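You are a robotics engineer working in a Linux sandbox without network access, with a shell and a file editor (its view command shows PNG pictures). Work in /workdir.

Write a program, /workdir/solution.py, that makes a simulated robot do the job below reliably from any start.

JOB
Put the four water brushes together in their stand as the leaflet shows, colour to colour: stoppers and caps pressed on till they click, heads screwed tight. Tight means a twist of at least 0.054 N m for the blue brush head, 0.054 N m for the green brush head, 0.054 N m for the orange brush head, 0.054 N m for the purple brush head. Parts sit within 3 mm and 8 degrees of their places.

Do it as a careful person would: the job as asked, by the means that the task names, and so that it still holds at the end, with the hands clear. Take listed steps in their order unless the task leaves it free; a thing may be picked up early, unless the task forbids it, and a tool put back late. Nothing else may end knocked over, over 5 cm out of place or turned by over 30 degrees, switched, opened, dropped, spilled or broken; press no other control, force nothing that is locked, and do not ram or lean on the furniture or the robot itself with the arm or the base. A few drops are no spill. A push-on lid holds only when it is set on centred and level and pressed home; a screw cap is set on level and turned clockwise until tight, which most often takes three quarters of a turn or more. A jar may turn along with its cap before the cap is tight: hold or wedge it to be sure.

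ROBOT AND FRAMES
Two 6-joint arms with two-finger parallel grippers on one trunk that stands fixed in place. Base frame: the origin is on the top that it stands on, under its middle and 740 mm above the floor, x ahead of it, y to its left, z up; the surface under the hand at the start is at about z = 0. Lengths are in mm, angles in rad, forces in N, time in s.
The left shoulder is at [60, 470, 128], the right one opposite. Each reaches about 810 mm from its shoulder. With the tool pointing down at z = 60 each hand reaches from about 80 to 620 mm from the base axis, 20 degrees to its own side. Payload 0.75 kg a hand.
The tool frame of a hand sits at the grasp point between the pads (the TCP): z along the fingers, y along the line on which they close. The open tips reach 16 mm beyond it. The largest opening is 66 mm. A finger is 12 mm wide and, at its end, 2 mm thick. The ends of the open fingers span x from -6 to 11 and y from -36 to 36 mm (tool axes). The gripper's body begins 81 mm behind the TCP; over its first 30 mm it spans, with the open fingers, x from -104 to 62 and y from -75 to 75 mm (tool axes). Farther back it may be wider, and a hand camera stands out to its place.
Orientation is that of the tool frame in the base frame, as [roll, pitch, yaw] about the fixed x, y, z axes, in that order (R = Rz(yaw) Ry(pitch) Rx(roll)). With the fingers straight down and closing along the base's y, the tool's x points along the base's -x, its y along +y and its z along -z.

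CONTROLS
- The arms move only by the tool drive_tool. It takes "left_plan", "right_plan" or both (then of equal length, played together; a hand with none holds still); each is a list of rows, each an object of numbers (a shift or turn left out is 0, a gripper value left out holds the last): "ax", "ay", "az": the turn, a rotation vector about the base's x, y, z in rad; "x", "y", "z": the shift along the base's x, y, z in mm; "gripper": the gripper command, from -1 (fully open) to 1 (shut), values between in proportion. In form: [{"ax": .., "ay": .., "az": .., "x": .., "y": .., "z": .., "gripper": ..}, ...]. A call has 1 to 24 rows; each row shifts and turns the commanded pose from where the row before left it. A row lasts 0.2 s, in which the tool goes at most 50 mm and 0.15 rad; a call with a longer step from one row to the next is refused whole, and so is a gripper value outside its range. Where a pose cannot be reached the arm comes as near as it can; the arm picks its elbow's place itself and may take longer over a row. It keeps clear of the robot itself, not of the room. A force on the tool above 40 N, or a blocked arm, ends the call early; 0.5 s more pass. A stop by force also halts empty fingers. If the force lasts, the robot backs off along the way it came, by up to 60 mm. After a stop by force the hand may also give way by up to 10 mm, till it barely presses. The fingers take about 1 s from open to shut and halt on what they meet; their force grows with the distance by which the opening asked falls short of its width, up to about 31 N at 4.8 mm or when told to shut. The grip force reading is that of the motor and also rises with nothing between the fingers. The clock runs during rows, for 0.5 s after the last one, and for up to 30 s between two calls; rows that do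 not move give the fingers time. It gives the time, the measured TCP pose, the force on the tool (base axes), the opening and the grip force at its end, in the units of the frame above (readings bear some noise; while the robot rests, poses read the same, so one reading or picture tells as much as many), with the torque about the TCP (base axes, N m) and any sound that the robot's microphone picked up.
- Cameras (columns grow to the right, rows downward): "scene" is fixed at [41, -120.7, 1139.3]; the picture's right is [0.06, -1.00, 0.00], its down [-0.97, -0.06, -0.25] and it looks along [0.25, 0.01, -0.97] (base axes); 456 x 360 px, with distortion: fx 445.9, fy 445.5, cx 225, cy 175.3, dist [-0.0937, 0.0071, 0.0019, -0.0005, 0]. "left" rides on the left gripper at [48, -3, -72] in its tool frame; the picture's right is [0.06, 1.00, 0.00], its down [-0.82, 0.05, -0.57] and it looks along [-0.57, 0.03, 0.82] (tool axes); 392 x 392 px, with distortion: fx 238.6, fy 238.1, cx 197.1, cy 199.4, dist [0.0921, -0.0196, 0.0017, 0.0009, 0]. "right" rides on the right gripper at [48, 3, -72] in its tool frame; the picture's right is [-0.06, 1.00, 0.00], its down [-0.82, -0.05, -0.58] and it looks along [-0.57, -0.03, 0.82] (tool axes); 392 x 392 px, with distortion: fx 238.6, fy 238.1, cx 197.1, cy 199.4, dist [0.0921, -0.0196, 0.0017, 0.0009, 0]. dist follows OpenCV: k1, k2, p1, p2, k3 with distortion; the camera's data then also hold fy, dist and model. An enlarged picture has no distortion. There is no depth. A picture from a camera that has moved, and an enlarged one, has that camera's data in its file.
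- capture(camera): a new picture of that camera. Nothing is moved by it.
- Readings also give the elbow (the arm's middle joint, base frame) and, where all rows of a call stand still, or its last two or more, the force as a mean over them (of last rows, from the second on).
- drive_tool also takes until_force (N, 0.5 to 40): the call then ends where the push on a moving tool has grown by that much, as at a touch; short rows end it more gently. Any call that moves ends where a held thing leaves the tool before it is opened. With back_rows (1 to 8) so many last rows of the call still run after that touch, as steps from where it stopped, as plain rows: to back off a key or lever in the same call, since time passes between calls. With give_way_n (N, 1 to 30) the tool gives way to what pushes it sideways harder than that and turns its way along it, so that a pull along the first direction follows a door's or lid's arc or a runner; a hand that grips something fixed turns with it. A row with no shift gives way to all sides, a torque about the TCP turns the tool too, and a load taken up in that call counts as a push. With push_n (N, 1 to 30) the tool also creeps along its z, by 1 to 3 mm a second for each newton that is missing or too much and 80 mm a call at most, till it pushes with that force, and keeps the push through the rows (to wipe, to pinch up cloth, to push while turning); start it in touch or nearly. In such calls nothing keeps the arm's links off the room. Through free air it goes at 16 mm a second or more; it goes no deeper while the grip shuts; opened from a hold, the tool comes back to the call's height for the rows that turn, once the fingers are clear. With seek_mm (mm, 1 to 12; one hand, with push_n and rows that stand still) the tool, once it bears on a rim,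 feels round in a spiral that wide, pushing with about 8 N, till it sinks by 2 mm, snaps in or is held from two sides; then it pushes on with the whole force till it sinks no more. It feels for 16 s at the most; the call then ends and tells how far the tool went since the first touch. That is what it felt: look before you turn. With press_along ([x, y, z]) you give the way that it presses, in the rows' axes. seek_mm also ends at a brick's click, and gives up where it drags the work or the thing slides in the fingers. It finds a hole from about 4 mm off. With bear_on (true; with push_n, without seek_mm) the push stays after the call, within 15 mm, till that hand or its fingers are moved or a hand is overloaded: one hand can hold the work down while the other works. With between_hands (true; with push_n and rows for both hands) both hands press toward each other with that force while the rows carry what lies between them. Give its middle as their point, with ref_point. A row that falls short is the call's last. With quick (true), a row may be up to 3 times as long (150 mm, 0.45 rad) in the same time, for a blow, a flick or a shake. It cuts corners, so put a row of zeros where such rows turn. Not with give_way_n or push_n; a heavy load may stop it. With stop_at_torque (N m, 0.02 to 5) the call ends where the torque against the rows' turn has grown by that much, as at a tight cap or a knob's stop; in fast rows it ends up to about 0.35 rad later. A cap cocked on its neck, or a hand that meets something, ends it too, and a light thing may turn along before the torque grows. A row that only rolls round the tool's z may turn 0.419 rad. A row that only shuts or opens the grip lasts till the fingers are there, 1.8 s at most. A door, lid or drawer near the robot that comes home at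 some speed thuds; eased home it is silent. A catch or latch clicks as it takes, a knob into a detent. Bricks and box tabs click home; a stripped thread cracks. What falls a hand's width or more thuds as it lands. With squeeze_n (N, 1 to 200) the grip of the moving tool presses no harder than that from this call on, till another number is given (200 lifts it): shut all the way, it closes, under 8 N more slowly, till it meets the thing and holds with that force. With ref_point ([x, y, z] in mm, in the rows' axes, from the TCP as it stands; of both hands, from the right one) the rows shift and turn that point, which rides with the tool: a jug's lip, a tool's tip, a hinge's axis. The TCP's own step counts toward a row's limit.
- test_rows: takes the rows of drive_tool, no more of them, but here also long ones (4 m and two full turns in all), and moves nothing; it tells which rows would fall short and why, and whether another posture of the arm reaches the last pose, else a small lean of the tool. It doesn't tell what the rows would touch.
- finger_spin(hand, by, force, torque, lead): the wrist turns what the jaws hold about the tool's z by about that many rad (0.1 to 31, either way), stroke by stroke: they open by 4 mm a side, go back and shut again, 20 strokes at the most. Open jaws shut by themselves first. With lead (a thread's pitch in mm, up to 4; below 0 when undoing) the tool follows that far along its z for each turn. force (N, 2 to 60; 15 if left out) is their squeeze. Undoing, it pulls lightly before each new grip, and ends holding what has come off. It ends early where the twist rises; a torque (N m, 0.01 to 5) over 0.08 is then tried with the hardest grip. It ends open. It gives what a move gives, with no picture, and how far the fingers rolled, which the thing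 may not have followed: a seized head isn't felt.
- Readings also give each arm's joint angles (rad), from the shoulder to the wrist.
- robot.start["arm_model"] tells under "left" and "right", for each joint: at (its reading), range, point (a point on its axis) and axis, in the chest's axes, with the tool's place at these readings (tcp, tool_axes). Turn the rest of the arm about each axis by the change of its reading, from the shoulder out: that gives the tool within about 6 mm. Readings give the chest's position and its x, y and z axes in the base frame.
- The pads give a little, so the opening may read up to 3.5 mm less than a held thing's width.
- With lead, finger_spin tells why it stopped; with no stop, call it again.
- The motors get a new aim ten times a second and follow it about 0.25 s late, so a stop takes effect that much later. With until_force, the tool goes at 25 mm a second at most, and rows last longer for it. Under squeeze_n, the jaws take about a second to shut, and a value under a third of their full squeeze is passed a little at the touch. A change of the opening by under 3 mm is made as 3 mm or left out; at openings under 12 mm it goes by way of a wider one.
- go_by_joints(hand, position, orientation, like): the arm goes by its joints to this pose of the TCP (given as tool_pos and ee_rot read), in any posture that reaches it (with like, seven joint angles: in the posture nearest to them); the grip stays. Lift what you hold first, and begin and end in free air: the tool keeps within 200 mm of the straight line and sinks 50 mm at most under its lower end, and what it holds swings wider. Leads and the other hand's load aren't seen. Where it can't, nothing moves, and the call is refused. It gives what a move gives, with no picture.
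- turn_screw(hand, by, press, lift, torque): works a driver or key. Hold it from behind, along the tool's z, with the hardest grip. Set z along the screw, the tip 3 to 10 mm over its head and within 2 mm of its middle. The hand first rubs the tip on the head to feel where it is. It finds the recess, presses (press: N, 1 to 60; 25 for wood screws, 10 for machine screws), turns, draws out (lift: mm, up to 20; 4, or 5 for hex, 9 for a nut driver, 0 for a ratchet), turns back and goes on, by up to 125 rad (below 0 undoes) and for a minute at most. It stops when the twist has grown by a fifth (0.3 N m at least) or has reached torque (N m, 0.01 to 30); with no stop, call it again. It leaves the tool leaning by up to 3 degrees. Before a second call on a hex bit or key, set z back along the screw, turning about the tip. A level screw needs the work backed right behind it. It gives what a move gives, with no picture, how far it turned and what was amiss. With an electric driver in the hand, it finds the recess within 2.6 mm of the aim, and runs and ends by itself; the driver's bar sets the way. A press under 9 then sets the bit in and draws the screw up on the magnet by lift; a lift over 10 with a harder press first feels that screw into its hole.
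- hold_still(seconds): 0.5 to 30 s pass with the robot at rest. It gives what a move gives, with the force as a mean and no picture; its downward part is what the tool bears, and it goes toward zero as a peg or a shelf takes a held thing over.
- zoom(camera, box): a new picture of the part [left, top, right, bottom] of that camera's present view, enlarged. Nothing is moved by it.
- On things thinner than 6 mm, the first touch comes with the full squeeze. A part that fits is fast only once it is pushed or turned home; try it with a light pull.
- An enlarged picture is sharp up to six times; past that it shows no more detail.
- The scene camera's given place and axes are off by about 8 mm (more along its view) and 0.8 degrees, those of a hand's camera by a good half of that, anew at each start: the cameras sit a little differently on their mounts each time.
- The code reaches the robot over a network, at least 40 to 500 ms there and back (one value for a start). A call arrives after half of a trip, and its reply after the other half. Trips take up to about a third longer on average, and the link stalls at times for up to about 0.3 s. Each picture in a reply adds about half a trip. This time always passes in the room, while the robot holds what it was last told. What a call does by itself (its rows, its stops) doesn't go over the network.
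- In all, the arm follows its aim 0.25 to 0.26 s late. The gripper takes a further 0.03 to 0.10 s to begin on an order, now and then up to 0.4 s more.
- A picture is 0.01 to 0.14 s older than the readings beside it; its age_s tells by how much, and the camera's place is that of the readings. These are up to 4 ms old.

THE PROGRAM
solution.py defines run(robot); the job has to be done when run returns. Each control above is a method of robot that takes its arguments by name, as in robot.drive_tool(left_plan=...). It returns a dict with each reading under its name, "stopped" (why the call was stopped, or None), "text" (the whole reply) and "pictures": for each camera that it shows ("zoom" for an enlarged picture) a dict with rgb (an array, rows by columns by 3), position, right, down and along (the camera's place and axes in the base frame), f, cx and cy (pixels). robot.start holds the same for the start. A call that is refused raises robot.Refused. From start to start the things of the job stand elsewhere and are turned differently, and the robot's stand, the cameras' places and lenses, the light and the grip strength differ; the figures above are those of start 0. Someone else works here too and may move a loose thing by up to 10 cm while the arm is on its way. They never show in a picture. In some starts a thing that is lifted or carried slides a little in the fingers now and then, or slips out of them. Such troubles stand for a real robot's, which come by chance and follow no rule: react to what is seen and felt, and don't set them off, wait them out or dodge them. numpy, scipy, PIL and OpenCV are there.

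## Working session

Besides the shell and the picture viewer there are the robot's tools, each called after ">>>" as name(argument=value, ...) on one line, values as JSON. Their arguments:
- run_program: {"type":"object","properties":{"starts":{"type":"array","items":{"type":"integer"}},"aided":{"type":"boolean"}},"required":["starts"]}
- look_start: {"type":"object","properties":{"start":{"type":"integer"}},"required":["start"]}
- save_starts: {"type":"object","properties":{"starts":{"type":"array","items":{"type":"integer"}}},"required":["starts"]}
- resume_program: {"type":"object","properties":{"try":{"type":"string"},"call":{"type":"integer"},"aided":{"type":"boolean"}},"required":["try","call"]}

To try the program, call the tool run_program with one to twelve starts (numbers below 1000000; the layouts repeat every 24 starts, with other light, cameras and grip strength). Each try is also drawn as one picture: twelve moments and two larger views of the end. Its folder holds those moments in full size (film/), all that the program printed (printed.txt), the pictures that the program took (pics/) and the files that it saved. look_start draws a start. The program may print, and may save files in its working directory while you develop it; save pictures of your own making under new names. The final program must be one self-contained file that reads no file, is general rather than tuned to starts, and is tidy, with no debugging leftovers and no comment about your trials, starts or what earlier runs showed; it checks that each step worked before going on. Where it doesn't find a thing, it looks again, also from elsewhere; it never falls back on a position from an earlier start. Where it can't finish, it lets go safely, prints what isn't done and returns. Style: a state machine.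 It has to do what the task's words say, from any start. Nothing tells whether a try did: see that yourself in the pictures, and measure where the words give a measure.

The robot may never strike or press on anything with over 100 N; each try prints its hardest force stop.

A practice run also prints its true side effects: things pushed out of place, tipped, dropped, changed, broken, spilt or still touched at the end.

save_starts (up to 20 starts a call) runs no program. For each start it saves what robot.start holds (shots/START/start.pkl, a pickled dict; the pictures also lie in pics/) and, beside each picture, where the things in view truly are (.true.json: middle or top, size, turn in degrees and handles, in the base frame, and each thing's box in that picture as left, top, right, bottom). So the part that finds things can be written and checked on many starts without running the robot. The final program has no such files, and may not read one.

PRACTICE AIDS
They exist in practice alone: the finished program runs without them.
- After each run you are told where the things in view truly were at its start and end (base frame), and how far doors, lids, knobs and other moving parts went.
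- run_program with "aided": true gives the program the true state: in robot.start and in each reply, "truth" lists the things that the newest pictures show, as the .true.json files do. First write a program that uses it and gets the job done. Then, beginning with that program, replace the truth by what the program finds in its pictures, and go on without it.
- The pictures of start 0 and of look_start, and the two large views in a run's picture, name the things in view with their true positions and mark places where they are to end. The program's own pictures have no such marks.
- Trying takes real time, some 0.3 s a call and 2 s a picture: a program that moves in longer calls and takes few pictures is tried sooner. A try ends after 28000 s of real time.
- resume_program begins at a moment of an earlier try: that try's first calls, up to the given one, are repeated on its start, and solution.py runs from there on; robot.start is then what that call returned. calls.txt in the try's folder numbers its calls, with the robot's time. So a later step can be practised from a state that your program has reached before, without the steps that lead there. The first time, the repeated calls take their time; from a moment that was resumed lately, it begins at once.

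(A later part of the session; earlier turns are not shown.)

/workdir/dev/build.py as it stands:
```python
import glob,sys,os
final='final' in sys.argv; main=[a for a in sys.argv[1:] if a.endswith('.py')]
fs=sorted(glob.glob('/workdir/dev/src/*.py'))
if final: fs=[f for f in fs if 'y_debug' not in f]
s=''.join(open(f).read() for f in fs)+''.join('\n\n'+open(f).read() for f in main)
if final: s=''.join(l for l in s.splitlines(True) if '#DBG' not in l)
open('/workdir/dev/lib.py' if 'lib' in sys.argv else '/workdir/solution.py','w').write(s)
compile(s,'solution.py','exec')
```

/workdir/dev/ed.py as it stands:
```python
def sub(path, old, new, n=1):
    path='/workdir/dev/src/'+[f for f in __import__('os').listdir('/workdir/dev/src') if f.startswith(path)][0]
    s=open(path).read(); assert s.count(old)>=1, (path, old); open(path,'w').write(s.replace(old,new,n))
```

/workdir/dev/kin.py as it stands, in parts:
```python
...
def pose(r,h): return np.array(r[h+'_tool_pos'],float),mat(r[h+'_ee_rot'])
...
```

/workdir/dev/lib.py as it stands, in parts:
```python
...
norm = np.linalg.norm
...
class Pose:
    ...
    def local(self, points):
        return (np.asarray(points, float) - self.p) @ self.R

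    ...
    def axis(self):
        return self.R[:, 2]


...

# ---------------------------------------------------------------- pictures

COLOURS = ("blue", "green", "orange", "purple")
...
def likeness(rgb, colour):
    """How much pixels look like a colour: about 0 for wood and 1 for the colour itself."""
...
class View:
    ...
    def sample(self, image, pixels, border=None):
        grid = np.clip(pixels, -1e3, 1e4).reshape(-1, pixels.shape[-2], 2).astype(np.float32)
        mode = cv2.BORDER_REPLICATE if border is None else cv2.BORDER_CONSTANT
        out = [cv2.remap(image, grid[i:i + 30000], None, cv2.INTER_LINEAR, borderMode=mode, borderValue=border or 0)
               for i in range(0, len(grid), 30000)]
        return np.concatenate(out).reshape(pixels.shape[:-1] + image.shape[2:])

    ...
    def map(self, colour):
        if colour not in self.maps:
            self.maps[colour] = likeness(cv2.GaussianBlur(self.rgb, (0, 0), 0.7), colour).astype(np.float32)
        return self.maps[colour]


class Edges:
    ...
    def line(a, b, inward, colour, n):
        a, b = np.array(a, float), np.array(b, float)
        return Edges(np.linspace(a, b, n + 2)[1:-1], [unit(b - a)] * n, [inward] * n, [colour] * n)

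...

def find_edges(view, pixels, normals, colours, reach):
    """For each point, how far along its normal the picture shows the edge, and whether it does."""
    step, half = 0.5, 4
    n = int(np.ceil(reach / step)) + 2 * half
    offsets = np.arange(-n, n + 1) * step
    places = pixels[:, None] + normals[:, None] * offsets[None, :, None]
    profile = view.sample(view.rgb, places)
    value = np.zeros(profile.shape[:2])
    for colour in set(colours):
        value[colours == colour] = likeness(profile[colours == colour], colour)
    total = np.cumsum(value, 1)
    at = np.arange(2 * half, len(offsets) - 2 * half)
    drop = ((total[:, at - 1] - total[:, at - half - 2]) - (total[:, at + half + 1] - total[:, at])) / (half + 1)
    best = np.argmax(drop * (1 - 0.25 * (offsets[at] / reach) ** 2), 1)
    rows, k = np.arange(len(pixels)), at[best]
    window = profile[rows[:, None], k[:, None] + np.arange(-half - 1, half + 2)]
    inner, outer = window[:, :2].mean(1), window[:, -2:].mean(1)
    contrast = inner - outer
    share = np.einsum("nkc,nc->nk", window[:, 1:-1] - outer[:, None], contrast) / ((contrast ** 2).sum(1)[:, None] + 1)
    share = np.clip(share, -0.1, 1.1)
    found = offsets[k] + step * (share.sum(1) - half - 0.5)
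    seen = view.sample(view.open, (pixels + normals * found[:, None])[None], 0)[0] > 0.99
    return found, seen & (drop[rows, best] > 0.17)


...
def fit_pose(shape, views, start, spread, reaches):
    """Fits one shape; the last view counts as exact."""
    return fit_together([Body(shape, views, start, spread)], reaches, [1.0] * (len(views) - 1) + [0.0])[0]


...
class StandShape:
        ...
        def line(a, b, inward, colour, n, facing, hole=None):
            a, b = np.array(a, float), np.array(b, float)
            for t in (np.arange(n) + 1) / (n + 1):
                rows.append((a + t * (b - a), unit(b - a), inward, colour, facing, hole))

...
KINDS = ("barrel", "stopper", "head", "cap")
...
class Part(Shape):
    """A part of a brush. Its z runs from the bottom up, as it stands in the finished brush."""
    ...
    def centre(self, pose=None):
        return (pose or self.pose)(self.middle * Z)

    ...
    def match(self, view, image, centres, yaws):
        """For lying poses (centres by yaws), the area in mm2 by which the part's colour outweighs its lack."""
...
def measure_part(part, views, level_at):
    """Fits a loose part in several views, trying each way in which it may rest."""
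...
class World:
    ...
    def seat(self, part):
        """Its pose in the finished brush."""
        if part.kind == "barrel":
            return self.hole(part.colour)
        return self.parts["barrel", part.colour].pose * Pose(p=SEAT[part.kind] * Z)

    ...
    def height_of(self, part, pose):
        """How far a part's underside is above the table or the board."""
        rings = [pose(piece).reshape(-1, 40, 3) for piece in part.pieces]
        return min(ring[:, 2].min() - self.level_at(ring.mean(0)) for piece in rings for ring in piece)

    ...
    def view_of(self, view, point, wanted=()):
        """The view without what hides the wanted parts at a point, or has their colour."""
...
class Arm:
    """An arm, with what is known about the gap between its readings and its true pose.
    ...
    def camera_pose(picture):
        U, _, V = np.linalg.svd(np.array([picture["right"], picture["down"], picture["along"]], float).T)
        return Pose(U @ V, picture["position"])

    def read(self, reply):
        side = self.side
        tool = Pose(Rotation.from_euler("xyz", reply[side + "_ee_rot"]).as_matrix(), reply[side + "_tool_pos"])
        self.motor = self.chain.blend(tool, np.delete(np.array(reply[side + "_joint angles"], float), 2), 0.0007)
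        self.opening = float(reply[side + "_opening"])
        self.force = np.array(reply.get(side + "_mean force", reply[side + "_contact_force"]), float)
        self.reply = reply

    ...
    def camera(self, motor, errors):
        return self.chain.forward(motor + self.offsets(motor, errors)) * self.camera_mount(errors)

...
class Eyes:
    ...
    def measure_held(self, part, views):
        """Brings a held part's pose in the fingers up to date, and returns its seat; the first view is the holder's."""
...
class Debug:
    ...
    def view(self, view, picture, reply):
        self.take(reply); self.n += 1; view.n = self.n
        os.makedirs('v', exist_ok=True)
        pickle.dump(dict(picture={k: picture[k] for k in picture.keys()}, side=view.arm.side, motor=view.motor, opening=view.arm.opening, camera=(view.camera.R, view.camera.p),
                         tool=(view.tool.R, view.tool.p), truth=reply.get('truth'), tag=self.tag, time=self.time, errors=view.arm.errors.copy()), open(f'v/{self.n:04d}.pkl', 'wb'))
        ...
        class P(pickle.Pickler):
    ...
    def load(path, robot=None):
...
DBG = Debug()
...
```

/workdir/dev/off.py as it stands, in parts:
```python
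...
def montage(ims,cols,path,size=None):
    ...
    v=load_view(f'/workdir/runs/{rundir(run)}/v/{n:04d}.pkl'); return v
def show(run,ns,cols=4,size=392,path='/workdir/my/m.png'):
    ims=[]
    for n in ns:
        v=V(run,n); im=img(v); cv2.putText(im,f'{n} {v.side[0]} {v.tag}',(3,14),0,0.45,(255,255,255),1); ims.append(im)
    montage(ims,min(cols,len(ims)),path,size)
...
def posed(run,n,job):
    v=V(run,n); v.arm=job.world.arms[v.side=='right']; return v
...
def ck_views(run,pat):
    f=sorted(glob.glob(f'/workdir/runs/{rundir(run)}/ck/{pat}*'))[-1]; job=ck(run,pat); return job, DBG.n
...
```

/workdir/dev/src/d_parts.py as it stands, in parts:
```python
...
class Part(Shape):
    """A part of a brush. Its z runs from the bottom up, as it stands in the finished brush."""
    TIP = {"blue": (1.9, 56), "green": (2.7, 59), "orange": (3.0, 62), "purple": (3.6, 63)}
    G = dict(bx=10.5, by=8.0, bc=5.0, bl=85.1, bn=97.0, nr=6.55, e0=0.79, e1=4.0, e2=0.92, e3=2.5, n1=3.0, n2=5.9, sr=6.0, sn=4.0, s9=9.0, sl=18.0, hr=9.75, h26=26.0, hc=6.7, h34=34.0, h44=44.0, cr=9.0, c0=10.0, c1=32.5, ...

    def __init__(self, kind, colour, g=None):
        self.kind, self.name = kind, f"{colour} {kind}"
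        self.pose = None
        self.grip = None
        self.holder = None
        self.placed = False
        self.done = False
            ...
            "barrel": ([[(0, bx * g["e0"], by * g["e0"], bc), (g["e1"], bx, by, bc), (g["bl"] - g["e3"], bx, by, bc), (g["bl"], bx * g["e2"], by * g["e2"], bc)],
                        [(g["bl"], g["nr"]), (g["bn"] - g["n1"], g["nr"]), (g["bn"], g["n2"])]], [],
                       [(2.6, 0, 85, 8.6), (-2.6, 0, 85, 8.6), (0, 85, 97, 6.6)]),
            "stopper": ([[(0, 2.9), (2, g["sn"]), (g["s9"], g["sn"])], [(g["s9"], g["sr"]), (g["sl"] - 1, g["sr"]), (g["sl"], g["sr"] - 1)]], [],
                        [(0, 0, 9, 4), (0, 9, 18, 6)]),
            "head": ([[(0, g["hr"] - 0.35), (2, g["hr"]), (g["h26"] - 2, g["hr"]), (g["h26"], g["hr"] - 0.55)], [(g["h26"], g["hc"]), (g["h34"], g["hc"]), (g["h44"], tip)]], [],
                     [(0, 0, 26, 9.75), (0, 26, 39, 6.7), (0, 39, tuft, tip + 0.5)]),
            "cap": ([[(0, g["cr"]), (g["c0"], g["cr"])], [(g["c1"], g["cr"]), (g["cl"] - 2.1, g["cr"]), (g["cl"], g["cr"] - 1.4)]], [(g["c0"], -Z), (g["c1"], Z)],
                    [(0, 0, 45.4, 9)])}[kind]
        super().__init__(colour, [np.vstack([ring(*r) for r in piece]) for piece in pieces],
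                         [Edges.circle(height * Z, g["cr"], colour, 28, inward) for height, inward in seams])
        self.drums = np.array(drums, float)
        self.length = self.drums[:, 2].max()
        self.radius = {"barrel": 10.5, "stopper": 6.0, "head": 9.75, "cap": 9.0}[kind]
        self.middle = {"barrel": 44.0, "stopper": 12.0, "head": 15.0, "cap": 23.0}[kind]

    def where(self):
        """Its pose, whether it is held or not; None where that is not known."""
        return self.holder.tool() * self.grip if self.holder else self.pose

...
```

```bash
cd /workdir/dev; cat > /tmp/e1.py <<'E'
from ed import sub
sub('b_vision','''    profile = view.sample(view.rgb, places)
    value = np.zeros(profile.shape[:2])
    for colour in set(colours):
        value[colours == colour] = likeness(profile[colours == colour], colour)
    total = np.cumsum(value, 1)
    at = np.arange(2 * half, len(offsets) - 2 * half)
    drop = ((total[:, at - 1] - total[:, at - half - 2]) - (total[:, at + half + 1] - total[:, at])) / (half + 1)
''','''    profile = sum(view.sample(view.rgb, places + side * normals[:, None, ::-1] * [1, -1]) for side in (-1, 0, 1)) / 3
    value = np.zeros(profile.shape[:2])
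    for colour in set(colours):
        value[colours == colour] = likeness(profile[colours == colour], colour)
    total = np.cumsum(np.dstack([value, np.log(profile + 10)]), 1)
    at = np.arange(2 * half, len(offsets) - 2 * half)
    drops = ((total[:, at - 1] - total[:, at - half - 2]) - (total[:, at + half + 1] - total[:, at])) / (half + 1)
    boost = np.minimum(np.abs(drops[..., 1:]).max(2), K[1]) * np.isin(colours, COLOURS)[:, None]
    drop = drops[..., 0] + K[0] * boost * np.clip(drops[..., 0] / K[2], 0, 1)
''')
sub('b_vision','''def find_edges(''','''K = eval(os.environ.get("K", "(0.3, 0.6, 0.1)"))  #DBG
def find_edges(''')
E
PYTHONPATH=. python3 /tmp/e1.py; python3 build.py lib; for k in "(0,0.6,0.1)" "(0.3,0.6,0.1)" "(0.5,0.6,0.1)" "(0.3,0.6,0.05)" "(0.6,0.3,0.1)"; do echo $k; K=$k OMP_NUM_THREADS=1 python3 bench.py 024 | grep "^[a-z]" | awk '{printf "%s/%s %s(%s) %s(%s) | ", substr($1,1,2),substr($2,1,1),$5,$7,$9,$11} END {print ""}'; done
```

```text
(0,0.6,0.1)
ba/b 0.71(0.48) 0.88(0.56) | ba/N 0.84(0.66) 0.80(0.00) | ba/o 0.88(0.59) 0.87(0.11) | st/b 0.69(0.35) 0.81(0.61) | st/N 0.89(0.76) 0.90(0.75) | st/o 0.90(0.81) 0.94(0.89) | he/b 0.70(0.60) 0.74(0.60) | he/N 0.89(0.61) 0.90(0.66) | he/o 0.93(0.89) 0.91(0.87) | ca/b 0.73(0.59) 0.90(0.70) | ca/N 0.94(0.88) 0.84(0.73) | ca/o 0.90(0.72) 0.85(0.81) | 
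(0.3,0.6,0.1)
ba/b 0.82(0.61) 0.91(0.53) | ba/N 0.89(0.78) 0.83(0.00) | ba/o 0.88(0.61) 0.88(0.11) | st/b 0.89(0.70) 0.86(0.65) | st/N 0.92(0.76) 0.90(0.68) | st/o 0.90(0.79) 0.93(0.87) | he/b 0.88(0.80) 0.82(0.71) | he/N 0.90(0.77) 0.91(0.79) | he/o 0.92(0.87) 0.93(0.88) | ca/b 0.84(0.64) 0.92(0.77) | ca/N 0.94(0.86) 0.85(0.71) | ca/o 0.89(0.68) 0.85(0.82) | 
(0.5,0.6,0.1)
ba/b 0.83(0.63) 0.92(0.60) | ba/N 0.89(0.79) 0.84(0.00) | ba/o 0.88(0.63) 0.89(0.12) | st/b 0.91(0.74) 0.86(0.70) | st/N 0.92(0.76) 0.89(0.64) | st/o 0.91(0.80) 0.92(0.87) | he/b 0.90(0.85) 0.84(0.71) | he/N 0.90(0.78) 0.91(0.79) | he/o 0.93(0.88) 0.93(0.87) | ca/b 0.84(0.61) 0.93(0.84) | ca/N 0.95(0.87) 0.85(0.73) | ca/o 0.89(0.67) 0.84(0.81) | 
(0.3,0.6,0.05)
ba/b 0.83(0.62) 0.91(0.56) | ba/N 0.89(0.72) 0.83(0.00) | ba/o 0.88(0.59) 0.88(0.11) | st/b 0.92(0.77) 0.86(0.66) | st/N 0.92(0.76) 0.90(0.65) | st/o 0.90(0.80) 0.93(0.88) | he/b 0.91(0.87) 0.82(0.71) | he/N 0.90(0.77) 0.91(0.79) | he/o 0.92(0.87) 0.93(0.88) | ca/b 0.85(0.64) 0.93(0.84) | ca/N 0.95(0.87) 0.85(0.71) | ca/o 0.89(0.68) 0.85(0.82) | 
(0.6,0.3,0.1)
ba/b 0.83(0.59) 0.92(0.64) | ba/N 0.89(0.74) 0.84(0.00) | ba/o 0.88(0.60) 0.89(0.12) | st/b 0.91(0.76) 0.87(0.69) | st/N 0.92(0.77) 0.90(0.66) | st/o 0.91(0.81) 0.93(0.89) | he/b 0.89(0.84) 0.83(0.72) | he/N 0.91(0.82) 0.91(0.78) | he/o 0.94(0.89) 0.93(0.88) | ca/b 0.84(0.65) 0.93(0.83) | ca/N 0.95(0.87) 0.85(0.72) | ca/o 0.89(0.67) 0.84(0.81) | 
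```

```bash
cd /workdir/dev; cat > bench2.py <<'E'
from off import *
import multiprocessing
def one(f):
    DBG.say=lambda *a:None
    run=f.split('/')[3]; job,n=ck_views(run,os.path.basename(f)[:9]); p=job.part; w=job.world
    vs=[w.view_of(v,p.centre(),[p]) for v in job.views]
    fit=measure_part(p,vs,w.level_at)
    return p.name,fit.share,w.height_of(p,fit.pose),*(fit.pose.p-p.pose.p)[:2],run,f[-13:]
if __name__=='__main__':
    cv2.setNumThreads(1)
    with multiprocessing.Pool(2) as P: r=P.map(one,sorted(glob.glob(f'/workdir/runs/{sys.argv[1]}_start*/ck/*_TAKE.pkl')))
    for col in COLOURS:
        print(col,end=': ')
        for kind in KINDS:
            q=np.array([x[1:5] for x in r if x[0]==f'{col} {kind}'])
            print(kind[:2],'%.2f(%.2f) h%.1f d%.1f'%(q[:,0].mean(),q[:,0].min(),np.median(np.abs(q[:,1])),norm(q[:,2:],axis=1).max()),end=' | ')
        print()
E
for k in "(0,0.6,0.1)" "(0.5,0.5,0.07)" "(0.3,0.5,0.1)"; do echo $k; K=$k OMP_NUM_THREADS=1 python3 bench2.py 024; done
```

```text
(0,0.6,0.1)
blue: ba 0.93(0.84) h0.8 d0.7 | st 0.92(0.83) h0.7 d1.2 | he 0.89(0.82) h1.1 d0.6 | ca 0.90(0.82) h2.0 d38.5 | 
green: ba 0.97(0.90) h0.9 d2.0 | st 0.97(0.88) h0.8 d0.9 | he 0.96(0.90) h0.7 d0.9 | ca 0.91(0.87) h2.4 d1.6 | 
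orange: ba 0.95(0.71) h0.7 d1.2 | st 0.99(0.94) h0.8 d0.8 | he 0.96(0.92) h0.7 d0.8 | ca 0.98(0.92) h1.9 d1.4 | 
purple: ba 0.98(0.85) h1.1 d1.4 | st 0.94(0.84) h1.0 d1.2 | he 0.96(0.90) h0.8 d0.7 | ca 0.93(0.90) h1.7 d1.5 | 
(0.5,0.5,0.07)
blue: ba 0.97(0.87) h0.8 d0.9 | st 0.95(0.86) h0.6 d1.3 | he 0.94(0.87) h0.6 d0.7 | ca 0.93(0.88) h2.1 d38.6 | 
green: ba 0.96(0.86) h1.0 d1.8 | st 0.96(0.88) h0.8 d1.0 | he 0.96(0.89) h0.6 d0.9 | ca 0.89(0.86) h2.5 d1.6 | 
orange: ba 0.96(0.73) h0.8 d1.0 | st 0.99(0.94) h0.9 d1.0 | he 0.96(0.95) h0.7 d0.8 | ca 0.96(0.91) h1.9 d1.5 | 
purple: ba 0.98(0.91) h1.1 d1.4 | st 0.93(0.85) h1.0 d1.3 | he 0.95(0.90) h0.7 d0.7 | ca 0.94(0.89) h1.7 d1.5 | 
(0.3,0.5,0.1)
blue: ba 0.96(0.87) h0.8 d0.8 | st 0.94(0.86) h0.6 d1.3 | he 0.93(0.88) h0.7 d0.7 | ca 0.93(0.88) h2.1 d38.6 | 
green: ba 0.96(0.89) h0.9 d1.8 | st 0.96(0.88) h0.8 d1.0 | he 0.96(0.89) h0.6 d0.9 | ca 0.90(0.86) h2.4 d1.6 | 
orange: ba 0.96(0.72) h0.7 d1.3 | st 0.98(0.94) h0.9 d0.9 | he 0.96(0.94) h0.6 d0.8 | ca 0.97(0.93) h1.9 d1.5 | 
purple: ba 0.97(0.91) h1.1 d1.4 | st 0.94(0.85) h1.0 d1.3 | he 0.95(0.90) h0.8 d0.7 | ca 0.94(0.89) h1.7 d1.5 | 
```

```bash
cd /workdir/dev; cat > /tmp/e1.py <<'E'
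from ed import sub
sub('b_vision','''K = eval(os.environ.get("K", "(0.3, 0.6, 0.1)"))  #DBG
''','')
sub('b_vision','''    boost = np.minimum(np.abs(drops[..., 1:]).max(2), K[1]) * np.isin(colours, COLOURS)[:, None]
    drop = drops[..., 0] + K[0] * boost * np.clip(drops[..., 0] / K[2], 0, 1)
''','''    shading = np.minimum(np.abs(drops[..., 1:]).max(2), 0.5) * np.isin(colours, COLOURS)[:, None]
    drop = drops[..., 0] + 0.45 * shading * np.clip(drops[..., 0] / 0.07, 0, 1)
''')
E
PYTHONPATH=. python3 /tmp/e1.py; python3 build.py lib; cat > t6.py <<'E'
from off import *
DBG.say=lambda *a:None
C=[]
for f in sorted(glob.glob('/workdir/runs/024_start*/ck/*_TAKE.pkl')):
    run=f.split('/')[3]; job,n=ck_views(run,os.path.basename(f)[:9]); p=job.part
    if p.kind=='cap': w=job.world; C.append((w,p,[w.view_of(v,p.centre(),[p]) for v in job.views],DBG.truth[p.colour+' brush cap']))
print(C[0][3])
for d in ({},{'cr':8.7},{'cr':8.4},{'cr':9.3},{'cl':44.8,'c1':32},{'cl':46,'c1':33},{'c0':9.6},{'c0':10.4},{'c1':32},{'c1':33}):
    r=[]
    for w,p,vs,t in C[1:]:
        q=Part('cap',p.colour,{**Part.G,**d}); fit=fit_pose(q,vs,p.pose,(5,5,5,0.3,0.3,0.03),(3,2,1.5,1))
        r.append((fit.share,w.height_of(q,fit.pose),fit.pose(22.7*Z)[2]-t['centre'][2],abs(fit.pose.axis[2])))
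    print(d,np.median(r,0).round(3))
E
python3 t6.py
```

```text
Traceback (most recent call last):
  File "/workdir/dev/t6.py", line 6, in <module>
    if p.kind=='cap': w=job.world; C.append((w,p,[w.view_of(v,p.centre(),[p]) for v in job.views],DBG.truth[p.colour+' brush cap']))
                                                                                                  ~~~~~~~~~^^^^^^^^^^^^^^^^^^^^^^^
KeyError: 'purple brush cap'
```

```bash
cd /workdir/dev; sed -i "s/DBG.truth\[p.colour+' brush cap'\]))/DBG.truth.get(p.colour+' brush cap')))/; s/for w,p,vs,t in C\[1:\]:/for w,p,vs,t in [c for c in C[1:] if c[3]]:/" t6.py; python3 t6.py
```

```text
{'name': 'blue brush cap', 'centre': [251.0, -355.0, 19.0], 'size': [18.0, 18.0, 45.0], 'yaw': 156.0, 'tilt': 122, 'foot_top_z': [-3.0, 40.0]}
{} [ 0.92  -2.041 -1.937  0.008]
{'cr': 8.7} [ 0.916 -1.217 -1.437  0.008]
{'cr': 8.4} [ 0.822 -0.678 -1.116  0.013]
{'cr': 9.3} [ 0.804 -2.906 -2.217  0.015]
{'cl': 44.8, 'c1': 32} [0.91  0.446 0.559 0.011]
{'cl': 46, 'c1': 33} [ 0.921 -4.326 -4.327  0.006]
{'c0': 9.6} [ 0.879 -2.434 -2.246  0.006]
{'c0': 10.4} [ 0.915 -1.34  -1.162  0.015]
{'c1': 32} [ 0.963 -0.917 -0.896  0.007]
{'c1': 33} [ 0.863 -1.889 -1.806  0.005]
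```

```bash
cd /workdir/dev; python3 - <<'E'
s=open('t6.py').read()
import re
s=re.sub(r"for d in \(.*\):","for d in ({'cl':45,'c1':32},{'cl':45,'c1':32,'cr':8.85},{'cl':45,'c1':31.7},{'cl':45,'c1':31.7,'c0':10.2},{'cl':45,'c1':31.5,'cr':8.85},{'cl':45.2,'c1':32,'c0':10.2,'cr':8.85}):",s)
open('t6.py','w').write(s)
E
python3 t6.py | tail -6; cat > t7.py <<'E'
from off import *
DBG.say=lambda *a:None
C={}
for f in sorted(glob.glob('/workdir/runs/024_start*/ck/*_TAKE.pkl')):
    run=f.split('/')[3]; job,n=ck_views(run,os.path.basename(f)[:9]); p=job.part
    if p.kind!='cap':
        w=job.world; vs=[w.view_of(v,p.centre(),[p]) for v in job.views]; fit=fit_pose(p,vs,p.pose,(5,5,5,0.3,0.3,0.03),(3,2,1.5,1))
        t=DBG.truth.get(p.colour+(' ' if p.kind=='stopper' else ' brush ')+p.kind)
        C.setdefault(p.kind,[]).append((fit.share,w.height_of(p,fit.pose)))
for k,r in C.items(): print(k,np.median(r,0).round(2),np.std(r,0).round(2))
E
python3 t7.py
```

```text
{'cl': 45, 'c1': 32} [ 0.936 -0.019  0.068  0.006]
{'cl': 45, 'c1': 32, 'cr': 8.85} [0.96  0.505 0.407 0.006]
{'cl': 45, 'c1': 31.7} [0.953 0.563 0.73  0.007]
{'cl': 45, 'c1': 31.7, 'c0': 10.2} [0.97  0.899 1.107 0.005]
{'cl': 45, 'c1': 31.5, 'cr': 8.85} [0.906 0.959 0.921 0.007]
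{'cl': 45.2, 'c1': 32, 'c0': 10.2, 'cr': 8.85} [0.941 0.406 0.294 0.005]
barrel [ 0.98 -0.84] [0.05 0.94]
stopper [ 0.97 -0.6 ] [0.04 0.97]
head [ 0.95 -0.52] [0.03 0.86]
```

```bash
cd /workdir/dev; python3 - <<'E'
import json,glob,numpy as np
P=[];names={}
for s in range(24):
    T={}
    for f in glob.glob(f'/workdir/shots/{s}/pics/*.true.json'):
        d=json.load(open(f)); 
        for t in (d if isinstance(d,list) else d.get('things',d.get('truth'))): T[t['name']]=t
    p=np.array([t['centre'] for n,t in T.items() if 'brush' in n and 'stand' not in n or 'stopper' in n])
    o={n:t for n,t in T.items() if not('brush' in n and 'stand' not in n or 'stopper' in n)}
    for n,t in o.items(): names.setdefault(n,[]).append(t['centre'][:2]+[t['yaw']])
    print(s,len(p),'x',p[:,0].min(),p[:,0].max(),'y',p[:,1].min(),p[:,1].max(),end=' ; ')
print()
for n,v in names.items(): v=np.array(v); print(n,len(v),v.min(0),v.max(0))
E
```

```text
0 15 x 200.0 448.0 y -500.0 265.0 ; 1 15 x 116.0 499.0 y -422.0 340.0 ; 2 15 x 161.0 530.0 y -431.0 336.0 ; 3 15 x 218.0 516.0 y -366.0 327.0 ; 4 12 x 215.0 437.0 y -431.0 295.0 ; 5 15 x 219.0 521.0 y -440.0 302.0 ; 6 15 x 178.0 484.0 y -439.0 302.0 ; 7 14 x 134.0 457.0 y -399.0 315.0 ; 8 14 x 181.0 487.0 y -446.0 323.0 ; 9 14 x 106.0 411.0 y -367.0 338.0 ; 10 15 x 151.0 451.0 y -440.0 321.0 ; 11 14 x 193.0 545.0 y -458.0 230.0 ; 12 15 x 236.0 468.0 y -419.0 340.0 ; 13 13 x 183.0 466.0 y -414.0 308.0 ; 14 14 x 170.0 444.0 y -457.0 294.0 ; 15 15 x 143.0 486.0 y -443.0 291.0 ; 16 13 x 189.0 478.0 y -396.0 334.0 ; 17 12 x 212.0 505.0 y -395.0 315.0 ; 18 15 x 207.0 485.0 y -474.0 344.0 ; 19 15 x 136.0 490.0 y -439.0 281.0 ; 20 15 x 184.0 553.0 y -422.0 341.0 ; 21 14 x 242.0 485.0 y -450.0 312.0 ; 22 15 x 118.0 469.0 y -496.0 302.0 ; 23 15 x 160.0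 453.0 y -425.0 312.0 ; 
brush stand 24 [ 165. -128. -177.] [377.  52. 175.]
blotting block 3 [390. 455. -84.] [390. 455. -84.]
little water cup 2 [390. 475.  90.] [390. 525.  90.]
pink eraser 2 [310. 445. -98.] [310. 445. -98.]
leaflet 4 [538. -35. -93.] [624.  20. -88.]
peg board 5 [ 340. -334.  -94.] [ 353. -266.  -90.]
```

```bash
cd /workdir/dev; cat > t8.py <<'E'
from off import *
import json
ims=[]
for s in (0,1,2,4,9,12,16,18):
    st=pickle.load(open(f'/workdir/shots/{s}/start.pkl','rb')); pic=st['pictures']['left']
    cam=Arm.camera_pose(pic)
    xs,ys=np.meshgrid(np.arange(700,100,-2.0),np.arange(800,300,-2.0),indexing='ij')
    P=np.dstack([xs,ys,0*xs+5]); L=cam.local(P.reshape(-1,3))
    K=np.array([[pic['f'],0,pic['cx']],[0,pic['fy'],pic['cy']],[0,0,1.]])
    px=cv2.projectPoints(L,np.zeros(3),np.zeros(3),K,np.array(pic['dist'],float))[0].reshape(xs.shape+(2,)).astype(np.float32)
    im=cv2.remap(np.array(pic['rgb']),px,None,cv2.INTER_LINEAR)
    for y in (370,420): cv2.line(im,((800-y)//2,0),((800-y)//2,300),(255,0,0),1)
    for x in (180,230,500): cv2.line(im,(0,(700-x)//2),(250,(700-x)//2),(0,255,0),1)
    cv2.putText(im,str(s),(3,14),0,0.5,(255,255,255),1); ims.append(im)
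montage(ims,4,'/workdir/my/m.png')
E
python3 t8.py
```

```text
(no output)
```

View /workdir/my/m.png

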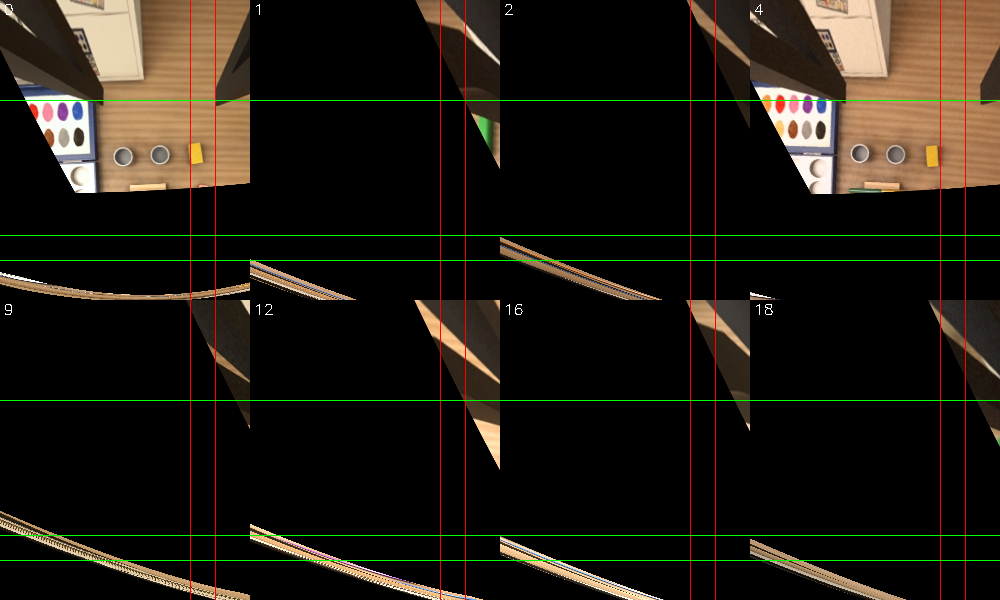

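```bash
cd /workdir/dev; python3 - <<'E'
import re,glob,collections
R=collections.defaultdict(list)
for d in sorted(glob.glob('/workdir/runs/024_start*')):
    st='';cur=None
    for l in open(d+'/log.txt'):
        m=re.match(r'\[(\d+)s c(\d+) v(\d+)\] (.*)',l)
        if not m: continue
        t=m.group(4)
        if t.startswith('=='):
            st=t[3:].split(' (real')[0]
            if st.startswith('INSERT'): cur=[d.split('start')[1]+':'+m.group(2)]; R[st.split()[-1]].append(cur)
        elif t.startswith('stage'):
            v=[float(x) for x in re.findall(r'-?\d+\.\d*',t)]; cur.append('%.1f,%.1f,%+.1f'%(v[1],v[2],v[3]-v[0]))
        elif t.startswith('TROUBLE') and st.startswith('INSERT'): cur.append('X')
for k,v in R.items():
    print(k,len(v),'fail',sum(c[-1]=='X' for c in v))
    print('  ',' | '.join(' '.join(c) for c in v if c[-1]=='X')[:1500])
    print('  ok',' | '.join(' '.join(c[1:]) for c in v if c[-1]!='X')[:700])
E
grep -h "slipped\|left the tool\|thud" /workdir/runs/024_start*/log.txt | cut -c1-150 | head -20
```

```text
barrel 74 fail 31
   10:273 1.1,1.5,+8.5 X | 10:282 1.9,1.0,+8.7 X | 10:289 1.4,1.2,+8.8 X | 10:400 1.3,2.1,+8.8 X | 10:407 -0.2,1.0,+7.7 X | 10:414 -1.1,0.2,+5.9 X | 10:524 -1.1,0.6,+6.6 X | 10:531 -0.8,0.5,+6.6 X | 10:543 -0.1,1.4,+7.2 X | 11:164 -1.1,-1.3,+8.4 X | 2:138 -2.8,1.3,+6.8 X | 3:166 0.8,0.2,+5.7 X | 3:175 1.1,0.5,+6.6 X | 4:226 -0.0,1.7,+6.0 X | 5:206 -0.9,2.3,+6.6 X | 5:246 0.3,1.3,+5.9 X | 5:260 0.2,0.7,+4.9 0.6,1.7,+6.4 X | 5:273 0.4,1.6,+5.7 X | 5:308 0.7,1.3,+6.3 X | 5:316 -0.3,1.5,+6.7 X | 5:324 -0.0,1.3,+5.8 X | 6:430 0.9,0.2,+1.6 1.0,0.4,+6.4 X | 6:442 2.0,0.5,+7.5 X | 7:197 -0.1,0.3,+5.8 X | 7:205 0.4,1.0,+7.3 X | 7:215 -0.2,0.3,+5.7 X | 8:275 -0.1,0.7,+7.5 X | 8:283 -0.1,0.7,+7.6 X | 8:292 -0.5,0.4,+6.7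 X | 8:398 0.4,0.6,+6.3 X | 9:245 -0.5,2.8,+6.5 X
  ok 0.4,-0.1,+0.4 0.8,0.3,+1.1 | -0.2,0.7,-0.2 -0.3,0.8,+0.5 | -0.3,-0.0,+1.4 -0.6,0.2,+0.6 | 0.6,-0.3,+1.6 0.6,-0.3,+1.1 | -0.2,0.3,-0.1 0.1,0.1,+1.3 | -1.4,0.1,+2.6 -1.9,0.1,-1.3 | -0.3,-0.8,+2.3 0.0,-0.3,+0.7 | -1.1,-0.3,+2.2 0.2,-0.6,+0.8 | 0.1,-0.1,-0.7 -0.4,-0.2,+1.2 | 0.1,-0.5,+3.9 0.8,-1.6,+0.7 | 1.1,0.7,+0.2 0.2,-0.3,+1.1 | 0.1,0.4,+0.9 0.2,0.4,+0.4 | 1.1,-0.7,+2.8 1.2,-0.7,+1.6 | 0.2,-0.1,+0.9 0.6,0.1,+1.2 | -1.0,0.4,+4.9 -1.0,0.2,+1.8 | -0.6,0.2,+0.4 -0.7,0.6,+1.1 | -0.4,-0.2,+2.3 -0.0,0.0,+1.9 | 0.1,-0.2,+0.8 0.8,0.4,+1.3 | 0.1,-0.3,+0.3 -0.2,-0.2,-2.7 | -0.8,-0.1,+0.6 -0.2,0.0,+0.1 | -0.2,1.3,+2.4 -0.8,1.2,-0.7 | 0.3,-0.3,+1.4 0.5,-0.0,-0.5 | -0.1,0.4,+0.8 -0.8,0.3,+1.8 | 1.5,0.7,+0
stopper 42 fail 4
   3:355 -0.2,2.5,+7.8 X | 3:362 -1.1,2.1,+7.9 X | 6:729 1.5,0.5,+6.5 X | 6:737 0.8,0.8,+6.2 X
  ok 0.1,-0.5,+1.4 | 0.7,-0.0,+0.5 | -0.4,-0.2,-0.1 | -0.5,-0.4,+0.5 | -0.0,-0.5,+0.7 | 0.6,-0.1,+1.0 | 0.4,-0.0,-0.2 | -0.2,-0.6,+0.0 | -0.4,0.4,-0.3 | 0.4,-0.1,-0.1 | 1.6,1.1,+2.0 | -1.2,-0.2,+0.6 | 0.7,-0.5,+1.8 | -0.1,0.8,+0.2 | -0.3,0.6,+1.1 | -0.2,0.1,+0.3 | -0.1,0.7,+1.3 | -0.6,-0.9,+0.8 | 0.3,0.2,-0.2 | 0.7,0.8,+0.7 | -0.3,-0.4,+2.1 | -0.8,-0.8,+2.2 | 0.5,-1.9,+0.6 | 0.1,-0.2,+0.8 | -0.9,-0.1,+1.3 | -0.9,-0.9,+0.4 | -0.2,0.3,-0.1 | 0.6,-0.1,+1.9 | 0.1,0.6,+2.5 | -0.8,-0.3,+1.6 | 0.6,0.1,+0.6 | -0.6,0.0,+0.6 | 0.1,1.2,+0.5 | -0.9,0.2,+2.3 | -0.9,-0.3,+0.4 | 1.1,-0.4,+0.3 | 0.2,0.1,+0.6 | -0.8,-0.6,+1.4
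head 36 fail 0
   
  ok 0.1,-0.5,-1.3 -1.2,0.0,+3.2 | -0.6,-0.5,+0.4 0.5,-0.4,+2.0 | -0.5,0.6,+1.6 -1.0,0.6,+2.4 | -0.5,-0.2,+0.6 0.1,-0.6,+1.2 | -0.0,-0.6,+1.3 -0.2,-0.1,+2.5 | 0.5,-0.5,+0.3 0.6,-0.2,+2.4 | -0.5,0.6,+1.2 -0.3,0.0,+2.7 | 0.1,-0.3,-1.7 0.8,-0.8,+3.2 | -0.0,0.3,+1.2 -0.1,0.4,+2.2 | 0.1,0.6,+1.0 -0.4,1.2,+2.7 | 0.6,-0.2,-1.0 0.7,0.5,+2.1 | -0.1,-1.5,+0.7 -0.4,-1.0,+2.9 | 0.2,1.4,-1.1 -0.0,0.6,+2.4 | -1.2,-0.7,+1.8 -1.5,0.2,+2.7 | 0.9,0.1,+1.2 1.2,0.5,+2.6 | 0.8,0.2,+0.7 0.2,0.9,+3.8 | 1.3,-1.0,-1.6 0.5,-0.5,+2.5 | -0.7,-0.1,+1.1 -1.2,-1.3,+4.4 | 1.1,0.5,+0.1 0.8,-0.3,+2.7 | -0.0,-0.3,+1.3 0.8,0.1,+3.6 | -0.2,0.6,-0.6 -0.5,0.8,+4.2 | 0.2,-0.1,+0.5 0.1,0.3,+2.3 | -0.4,0.5,+2.0 -1.4,1.7,+3.3 | 0.1,-0.1,+
cap 31 fail 2
   1:645 2.7,-4.2,+15.3 X | 1:653 2.6,-4.2,+15.6 X
  ok -0.9,-0.1,+0.7 1.1,-0.8,+0.4 | 0.2,0.4,-1.2 1.0,1.1,-1.0 | 0.4,0.5,+2.1 0.8,-0.2,+0.8 | -0.1,-0.3,-0.3 0.7,-0.1,-1.2 | -0.1,-0.2,+1.2 -1.1,-0.1,+0.6 | -0.0,0.1,+1.3 0.4,-0.1,+1.0 | 0.1,-0.7,-0.9 -0.4,-0.4,-0.2 | 0.3,0.2,-0.2 0.4,-0.5,+1.0 | 0.1,1.2,+1.5 -0.3,1.9,+1.2 | 0.4,0.7,+0.8 -0.6,0.8,+2.0 | -0.3,-0.4,-0.3 -0.0,-0.1,+0.1 | -0.4,-0.7,+1.8 0.0,-0.9,+2.8 | 0.4,-0.2,+0.1 0.5,0.3,+1.7 | -0.3,-0.5,-0.2 -0.3,-0.9,+0.1 | -0.3,0.1,+1.0 -0.6,0.2,+0.7 | -0.0,0.2,+1.6 -0.5,-0.6,+1.0 | 0.2,0.7,+1.8 -1.2,0.4,+1.6 | -0.8,0.9,+0.4 -0.1,-0.0,+0.9 | -0.9,1.2,+1.2 -0.5,1.2,+1.3 | 0.2,-0.4,-0.9 0.3,-0.6,+0.5 | -0.0,1.5,+1.2 0.2,-0.1,+0.0 | -0.2,0.4,-0.4 1.0,0.7,+0.4 | -0.5,-0.5,-0.0 -0.8,-0.2,+0.6 | 0.1,-
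[1138s c804 v170]    reply drive_tool left ['stopped in row 22 (left hand): the held thing left the tool; the commanded pose is now the measured one']
[1138s c804 v170] twist 4.79 stopped in row 22 (left hand): the held thing left the tool; the commanded pose is now the measured one [-0.02, 0.1, -0.1
[1151s c811 v170]    reply drive_tool left ['stopped in row 6 (left hand): the held thing left the tool; the commanded pose is now the measured one'] 
[1151s c811 v170] twist 1.28 stopped in row 6 (left hand): the held thing left the tool; the commanded pose is now the measured one [0.01, -0.13, -0.1
[1331s c922 v181]    reply drive_tool left ['stopped in row 6 (left hand): the held thing left the tool; the commanded pose is now the measured one'] 
[1331s c922 v181] twist 1.02 stopped in row 6 (left hand): the held thing left the tool; the commanded pose is now the measured one [0.14, 0.01, -0.13
[1527s c1037 v193]    reply drive_tool right ['stopped in row 7 (right hand): the held thing left the tool; the commanded pose is now the measured one
[1527s c1037 v193] twist 1.20 stopped in row 7 (right hand): the held thing left the tool; the commanded pose is now the measured one [-0.02, 0.17, -0
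[1538s c1044 v193]    reply drive_tool right ['stopped in row 8 (right hand): the held thing left the tool; the commanded pose is now the measured one
[1538s c1044 v193] twist 1.61 stopped in row 8 (right hand): the held thing left the tool; the commanded pose is now the measured one [0.21, 0.02, -0.
[997s c607 v138]    reply drive_tool right ['stopped in row 7 (right hand): the held thing left the tool; the commanded pose is now the measured one']
[997s c607 v138] twist 1.21 stopped in row 7 (right hand): the held thing left the tool; the commanded pose is now the measured one [-0.12, 0.17, 0.05
[1019s c620 v138]    reply drive_tool right ['stopped in row 7 (right hand): the held thing left the tool; the commanded pose is now the measured one'
[1019s c620 v138] twist 1.19 stopped in row 7 (right hand): the held thing left the tool; the commanded pose is now the measured one [-0.15, 0.12, 0.0
[746s c498 v112]    reply drive_tool right ['stopped in row 21 (right hand): the held thing left the tool; the commanded pose is now the measured one'
[746s c498 v112] twist 4.62 stopped in row 21 (right hand): the held thing left the tool; the commanded pose is now the measured one [-0.15, -0.08, -0
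[760s c505 v112]    reply drive_tool right ['stopped in row 7 (right hand): the held thing left the tool; the commanded pose is now the measured one']
[760s c505 v112] twist 1.48 stopped in row 7 (right hand): the held thing left the tool; the commanded pose is now the measured one [0.1, -0.1, -0.06]
[781s c518 v112]    reply drive_tool right ['stopped in row 6 (right hand): the held thing left the tool; the commanded pose is now the measured one']
[781s c518 v112] twist 1.09 stopped in row 6 (right hand): the held thing left the tool; the commanded pose is now the measured one [-0.12, -0.03, -0.
```

```bash
cd /workdir/dev; sed -i 's/cr=9.0, c0=10.0, c1=32.5, cl=45.4/cr=8.95, c0=10.1, c1=31.9, cl=45.0/; s/\[(0, 0, 45.4, 9)\]/[(0, 0, 45, 9)]/' src/d_parts.py; python3 build.py lib; cat > t9.py <<'E'
from off import *
DBG.say=lambda *a:None
out={0:[],1:[]}
for run in sorted(glob.glob('/workdir/runs/024_start*')):
    run=os.path.basename(run); fs=sorted(glob.glob(f'/workdir/runs/{run}/ck/*.pkl'),key=os.path.getmtime)
    for f,g in zip(fs,fs[1:]):
        if 'INSERT' not in f: continue
        job,n=ck_views(run,os.path.basename(f)[:11]); p=job.part
        if p.kind!='barrel': continue
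        vs=[posed(run,k,job) for k in (n-1,n)]
        for v in vs: v.arm.motor=v.motor; v.arm.opening=v.d['opening']
        old=job.seat.local(p.where().p)
        try: seat=job.eyes.measure_held(p,vs)
        except Trouble: continue
        new=seat.local(p.where().p); cams=[np.degrees(np.arctan2(*seat.local(v.camera.p)[1::-1])) for v in vs]
        out['RECOVER' in g].append((run[9:],os.path.basename(f)[:4],*(new-old)[:2],*cams))
for k,v in out.items():
    print('failed' if k else 'ok',np.mean([x[2:4] for x in v],0).round(2),np.std([x[2:4] for x in v],0).round(2))
    print(' | '.join('%s:%s %.1f,%.1f (%d,%d)'%x for x in v))
E
python3 t9.py
```

```text
ok [-0.05  0.  ] [0.56 0.4 ]
1:0141 -0.2,0.1 (-89,157) | 1:0193 0.2,0.0 (-89,158) | 1:0226 0.2,-0.2 (-91,153) | 10:0135 -1.1,-0.0 (-89,0) | 10:0168 -0.1,0.1 (-90,20) | 10:0603 -0.4,-0.2 (-91,19) | 11:0132 0.4,0.3 (91,-158) | 11:0175 0.4,-0.1 (90,-160) | 11:0228 0.1,0.3 (91,-159) | 11:0258 -0.2,-0.2 (90,-160) | 12:0133 -0.4,0.0 (91,-21) | 12:0181 -0.2,-0.1 (90,-39) | 12:0211 -1.5,0.8 (90,-42) | 12:0245 -0.4,0.3 (90,-39) | 2:0146 0.1,0.0 (-90,19) | 2:0183 1.1,-0.7 (-90,157) | 2:0215 0.5,-0.1 (-90,156) | 3:0134 -0.4,-0.2 (-86,1) | 3:0182 0.1,0.2 (-86,3) | 3:0218 0.5,0.4 (-96,14) | 3:0253 0.5,-1.6 (-86,22) | 4:0141 0.1,-0.2 (-93,13) | 4:0171 1.2,-0.7 (-87,141) | 4:0235 -0.2,0.0 (-88,159) | 4:0270 -0.4,-0.3 (87,-141) | 5:0140 0.6,-0.0 (-87,20) | 5:0170 -0.4,-0.2 (-87,44) | 5:0215 -0.0,-0.0 (-87,3) | 5:0359 -0.7,0.3 (-87,158) | 6:0154 -0.1,0.1 (-88,2) | 6:0289 -0.7,-0.2 (-88,20) | 7:0131 -0.9,-0.1 (-89,0) | 7:0165 -0.1,0.1 (-89,1) | 7:0252 0.1,1.1 (-88,19) | 7:0286 -0.0,0.4 (-89,19) | 8:0137 -1.1,0.1 (-90,0) | 8:0170 -0.6,-0.1 (-91,19) | 8:0410 0.8,0.4 (-91,18) | 8:0443 0.3,-0.0 (-90,19) | 9:0139 0.5,0.3 (-86,23) | 9:0175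 0.3,0.1 (-87,21) | 9:0209 0.2,-0.1 (-86,143) | 9:0255 0.1,-0.0 (-86,140)
failed [0.2  0.07] [0.73 0.73]
10:0273 0.2,0.1 (-91,19) | 10:0282 0.5,0.2 (-88,19) | 10:0289 0.4,0.1 (-88,19) | 10:0400 0.1,0.0 (-88,19) | 10:0407 0.3,0.1 (-88,19) | 10:0414 0.0,0.2 (-88,19) | 10:0524 -0.4,-0.2 (-91,19) | 10:0531 -0.4,-0.2 (-90,19) | 10:0543 -0.3,-0.2 (-90,19) | 11:0164 0.5,-3.7 (90,-160) | 2:0138 0.2,-0.1 (-90,19) | 3:0166 0.1,0.3 (-86,3) | 3:0175 0.1,0.3 (-86,3) | 4:0226 -0.4,0.1 (-88,159) | 5:0206 -0.0,-0.0 (-88,3) | 5:0246 -0.8,0.2 (-87,159) | 5:0260 -0.8,0.2 (-87,159) | 5:0273 -0.7,0.2 (-86,158) | 5:0308 -0.9,0.2 (-87,159) | 5:0316 -0.7,0.1 (-86,159) | 5:0324 -0.8,0.2 (-86,159) | 6:0430 0.5,0.2 (-89,17) | 6:0442 0.4,0.1 (-88,17) | 7:0197 1.3,0.7 (-89,18) | 7:0205 1.9,0.9 (-88,18) | 7:0215 1.6,0.8 (-87,18) | 8:0275 1.2,0.4 (-90,17) | 8:0283 0.6,0.2 (-89,17) | 8:0292 1.3,0.5 (-89,17) | 8:0398 0.8,0.4 (-90,18) | 9:0245 0.2,-0.1 (-86,139)
```

```bash
cd /workdir/dev; cat > pr.py <<'E'
import re,glob,collections,sys
for d in sorted(glob.glob(f'/workdir/runs/{sys.argv[1]}_start*'),key=lambda s:int(s.split('start')[1])):
    st='';out=[];cur=None
    for l in open(d+'/log.txt'):
        m=re.match(r'\[(\d+)s c(\d+) v(\d+)\] (.*)',l)
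        if not m: continue
        t=m.group(4)
        if t.startswith('=='):
            st=t[3:].split(' (real')[0]
            if st.startswith(('PRESS','PUSH_HOME')): w=st.split(); cur=[('' if w[0]=='PRESS' else '^')+w[1][0]+w[2][0],'','']; out.append(cur)
            if st.startswith('INSPECT'): cur=None
        elif t.startswith('press'):
            v=[float(x) for x in re.findall(r'-?\d+\.?\d*',t)]; cur[1]='%d/%d%s'%(v[0],(v[4]**2+v[5]**2+v[6]**2)**.5,'S' if 'snap' in t or 'click' in t else '-')
        elif t.startswith(('seating','sits')) and cur and '[' in t:
            v=[float(x) for x in re.findall(r'-?\d+\.?\d*',t[t.index('['):])]; cur[2]='h%.1f'%v[2]
    print(d.split('start')[1],' | '.join(' '.join(c) for c in out)[:520])
E
python3 pr.py 024
```

```text
1 bs 36/20S h0.2 | gs 28/17S h0.1 | gc 36/18S h-0.8 | bc 52/27S h0.8
2 gs 28/18S h0.3 | os 28/18S h-0.0 | oc 36/20S h-0.1 | gc 28/18S h0.2
3 bs 60/36- h1.6 | ^bs 28/17S h-0.0 | gs 36/22S h2.2 | ^gs 28/14S h-0.0 | os 52/33- h1.5 | ^os 28/16S h0.2 | ps 28/16S h-0.8
4 bs 36/22S h0.9 | os 28/16S h0.3 | ps 52/31S h1.9 | ^ps 44/23S h-0.1 | oc 60/32S h-0.6 | pc 44/23S h2.2 | ^pc 60/40- h3.2 | ^pc 52/32- h4.0 | ^pc 60/34- h4.1 | ^pc 60/35- h0.8 | ^pc 68/6- h0.1 | ^pc 60/33- h2.3 | ^pc 68/35- h0.3 | ^pc 60/32- h0.1 | ^pc 68/6- h0.1 | ^pc 68/37- 
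5 bs 36/21S h-0.1 | gs 36/21S h-0.1 | ps 28/17S h0.3 | os 36/20S h-0.5 | bc 36/20S h-0.1 | gc 36/21S h0.7 | pc 20/12S h2.1 | ^pc 68/36- h0.4 | ^pc 68/2- h0.2 | ^pc 68/2- h0.3 | ^pc 68/7- h0.2 | ^pc 68/35- h0.2 | ^pc 68/2- h0.1 | ^pc 60/34- h0.1 | ^pc 60/35- h0.2 | ^pc 60/36- h0.1 | ^pc 60/32- 
6 ps 52/33- h1.8 | ^ps 28/17S h0.3 | bs 28/16S h-0.3 | bc 28/17S h-0.4 | pc 28/18S h1.5 | ^pc 60/37- h4.4 | ^pc 68/34- h1.2 | ^pc 68/2- h0.3 | ^pc 68/35- h0.3 | ^pc 52/32- h0.4 | ^pc 52/32- h0.2 | ^pc 60/34- h0.8 | ^pc 68/1- h0.3 | ^pc 60/1- h0.3 | ^pc 68/2- 
7 bs 52/32- h1.1 | ^bs 28/16S h-0.1 | gs 60/36- h1.2 | ^gs 28/16S h-0.0 | os 20/13S h-0.4 | ps 20/12S h0.1 | bc 36/21S h-1.4 | gc 28/16S h0.4 | oc 44/24S h-0.1 | pc 52/32- h2.5 | ^pc 20/15S h0.7
8 gs 52/33- h1.5 | ^gs 36/20S h-0.0 | os 20/14S h0.1 | ps 52/32- h1.4 | ^ps 44/23S h0.1 | bs 28/17S h0.4 | bc 20/11S h0.2
9 bs 36/21S h0.1 | gs 28/19S h0.3 | os 20/12S h-0.1 | ps 20/11S h0.1 | bc 36/20S h0.3 | gc 36/21S h-0.3 | oc 28/16S h1.4 | pc 20/9S h0.1
10 bs 60/35- h0.6 | ^bs 36/23S h-0.1 | gs 36/22S h-0.5 | ps 28/18S h-0.1 | bc 36/22S h0.3 | gc 36/20S h-0.0 | pc 36/21S h1.7 | ^pc 68/33- h0.5 | ^pc 68/41- h0.4 | ^pc 60/32- h0.0 | ^pc 60/32- h0.1 | ^pc 52/33- h0.2 | ^pc 68/39- h0.1 | ^pc 68/34- h0.1 | ^pc 68/33- h0.4 | ^pc 68/33- h0.5 | ^pc 68/33- 
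11 gs 52/32- h1.6 | ^gs 28/14S h0.0 | os 36/20S h0.0 | ps 60/35- h1.0 | ^ps 36/21S h0.1 | gc 28/17S h1.5 | oc 36/20S h0.2 | pc 28/18S h0.7
12 bs 28/16S h0.1 | gs 28/17S h0.1 | ps 36/21S h0.2 | bc 36/21S h-0.5 | gc 28/18S h-1.5 | pc 36/21S h0.3
```

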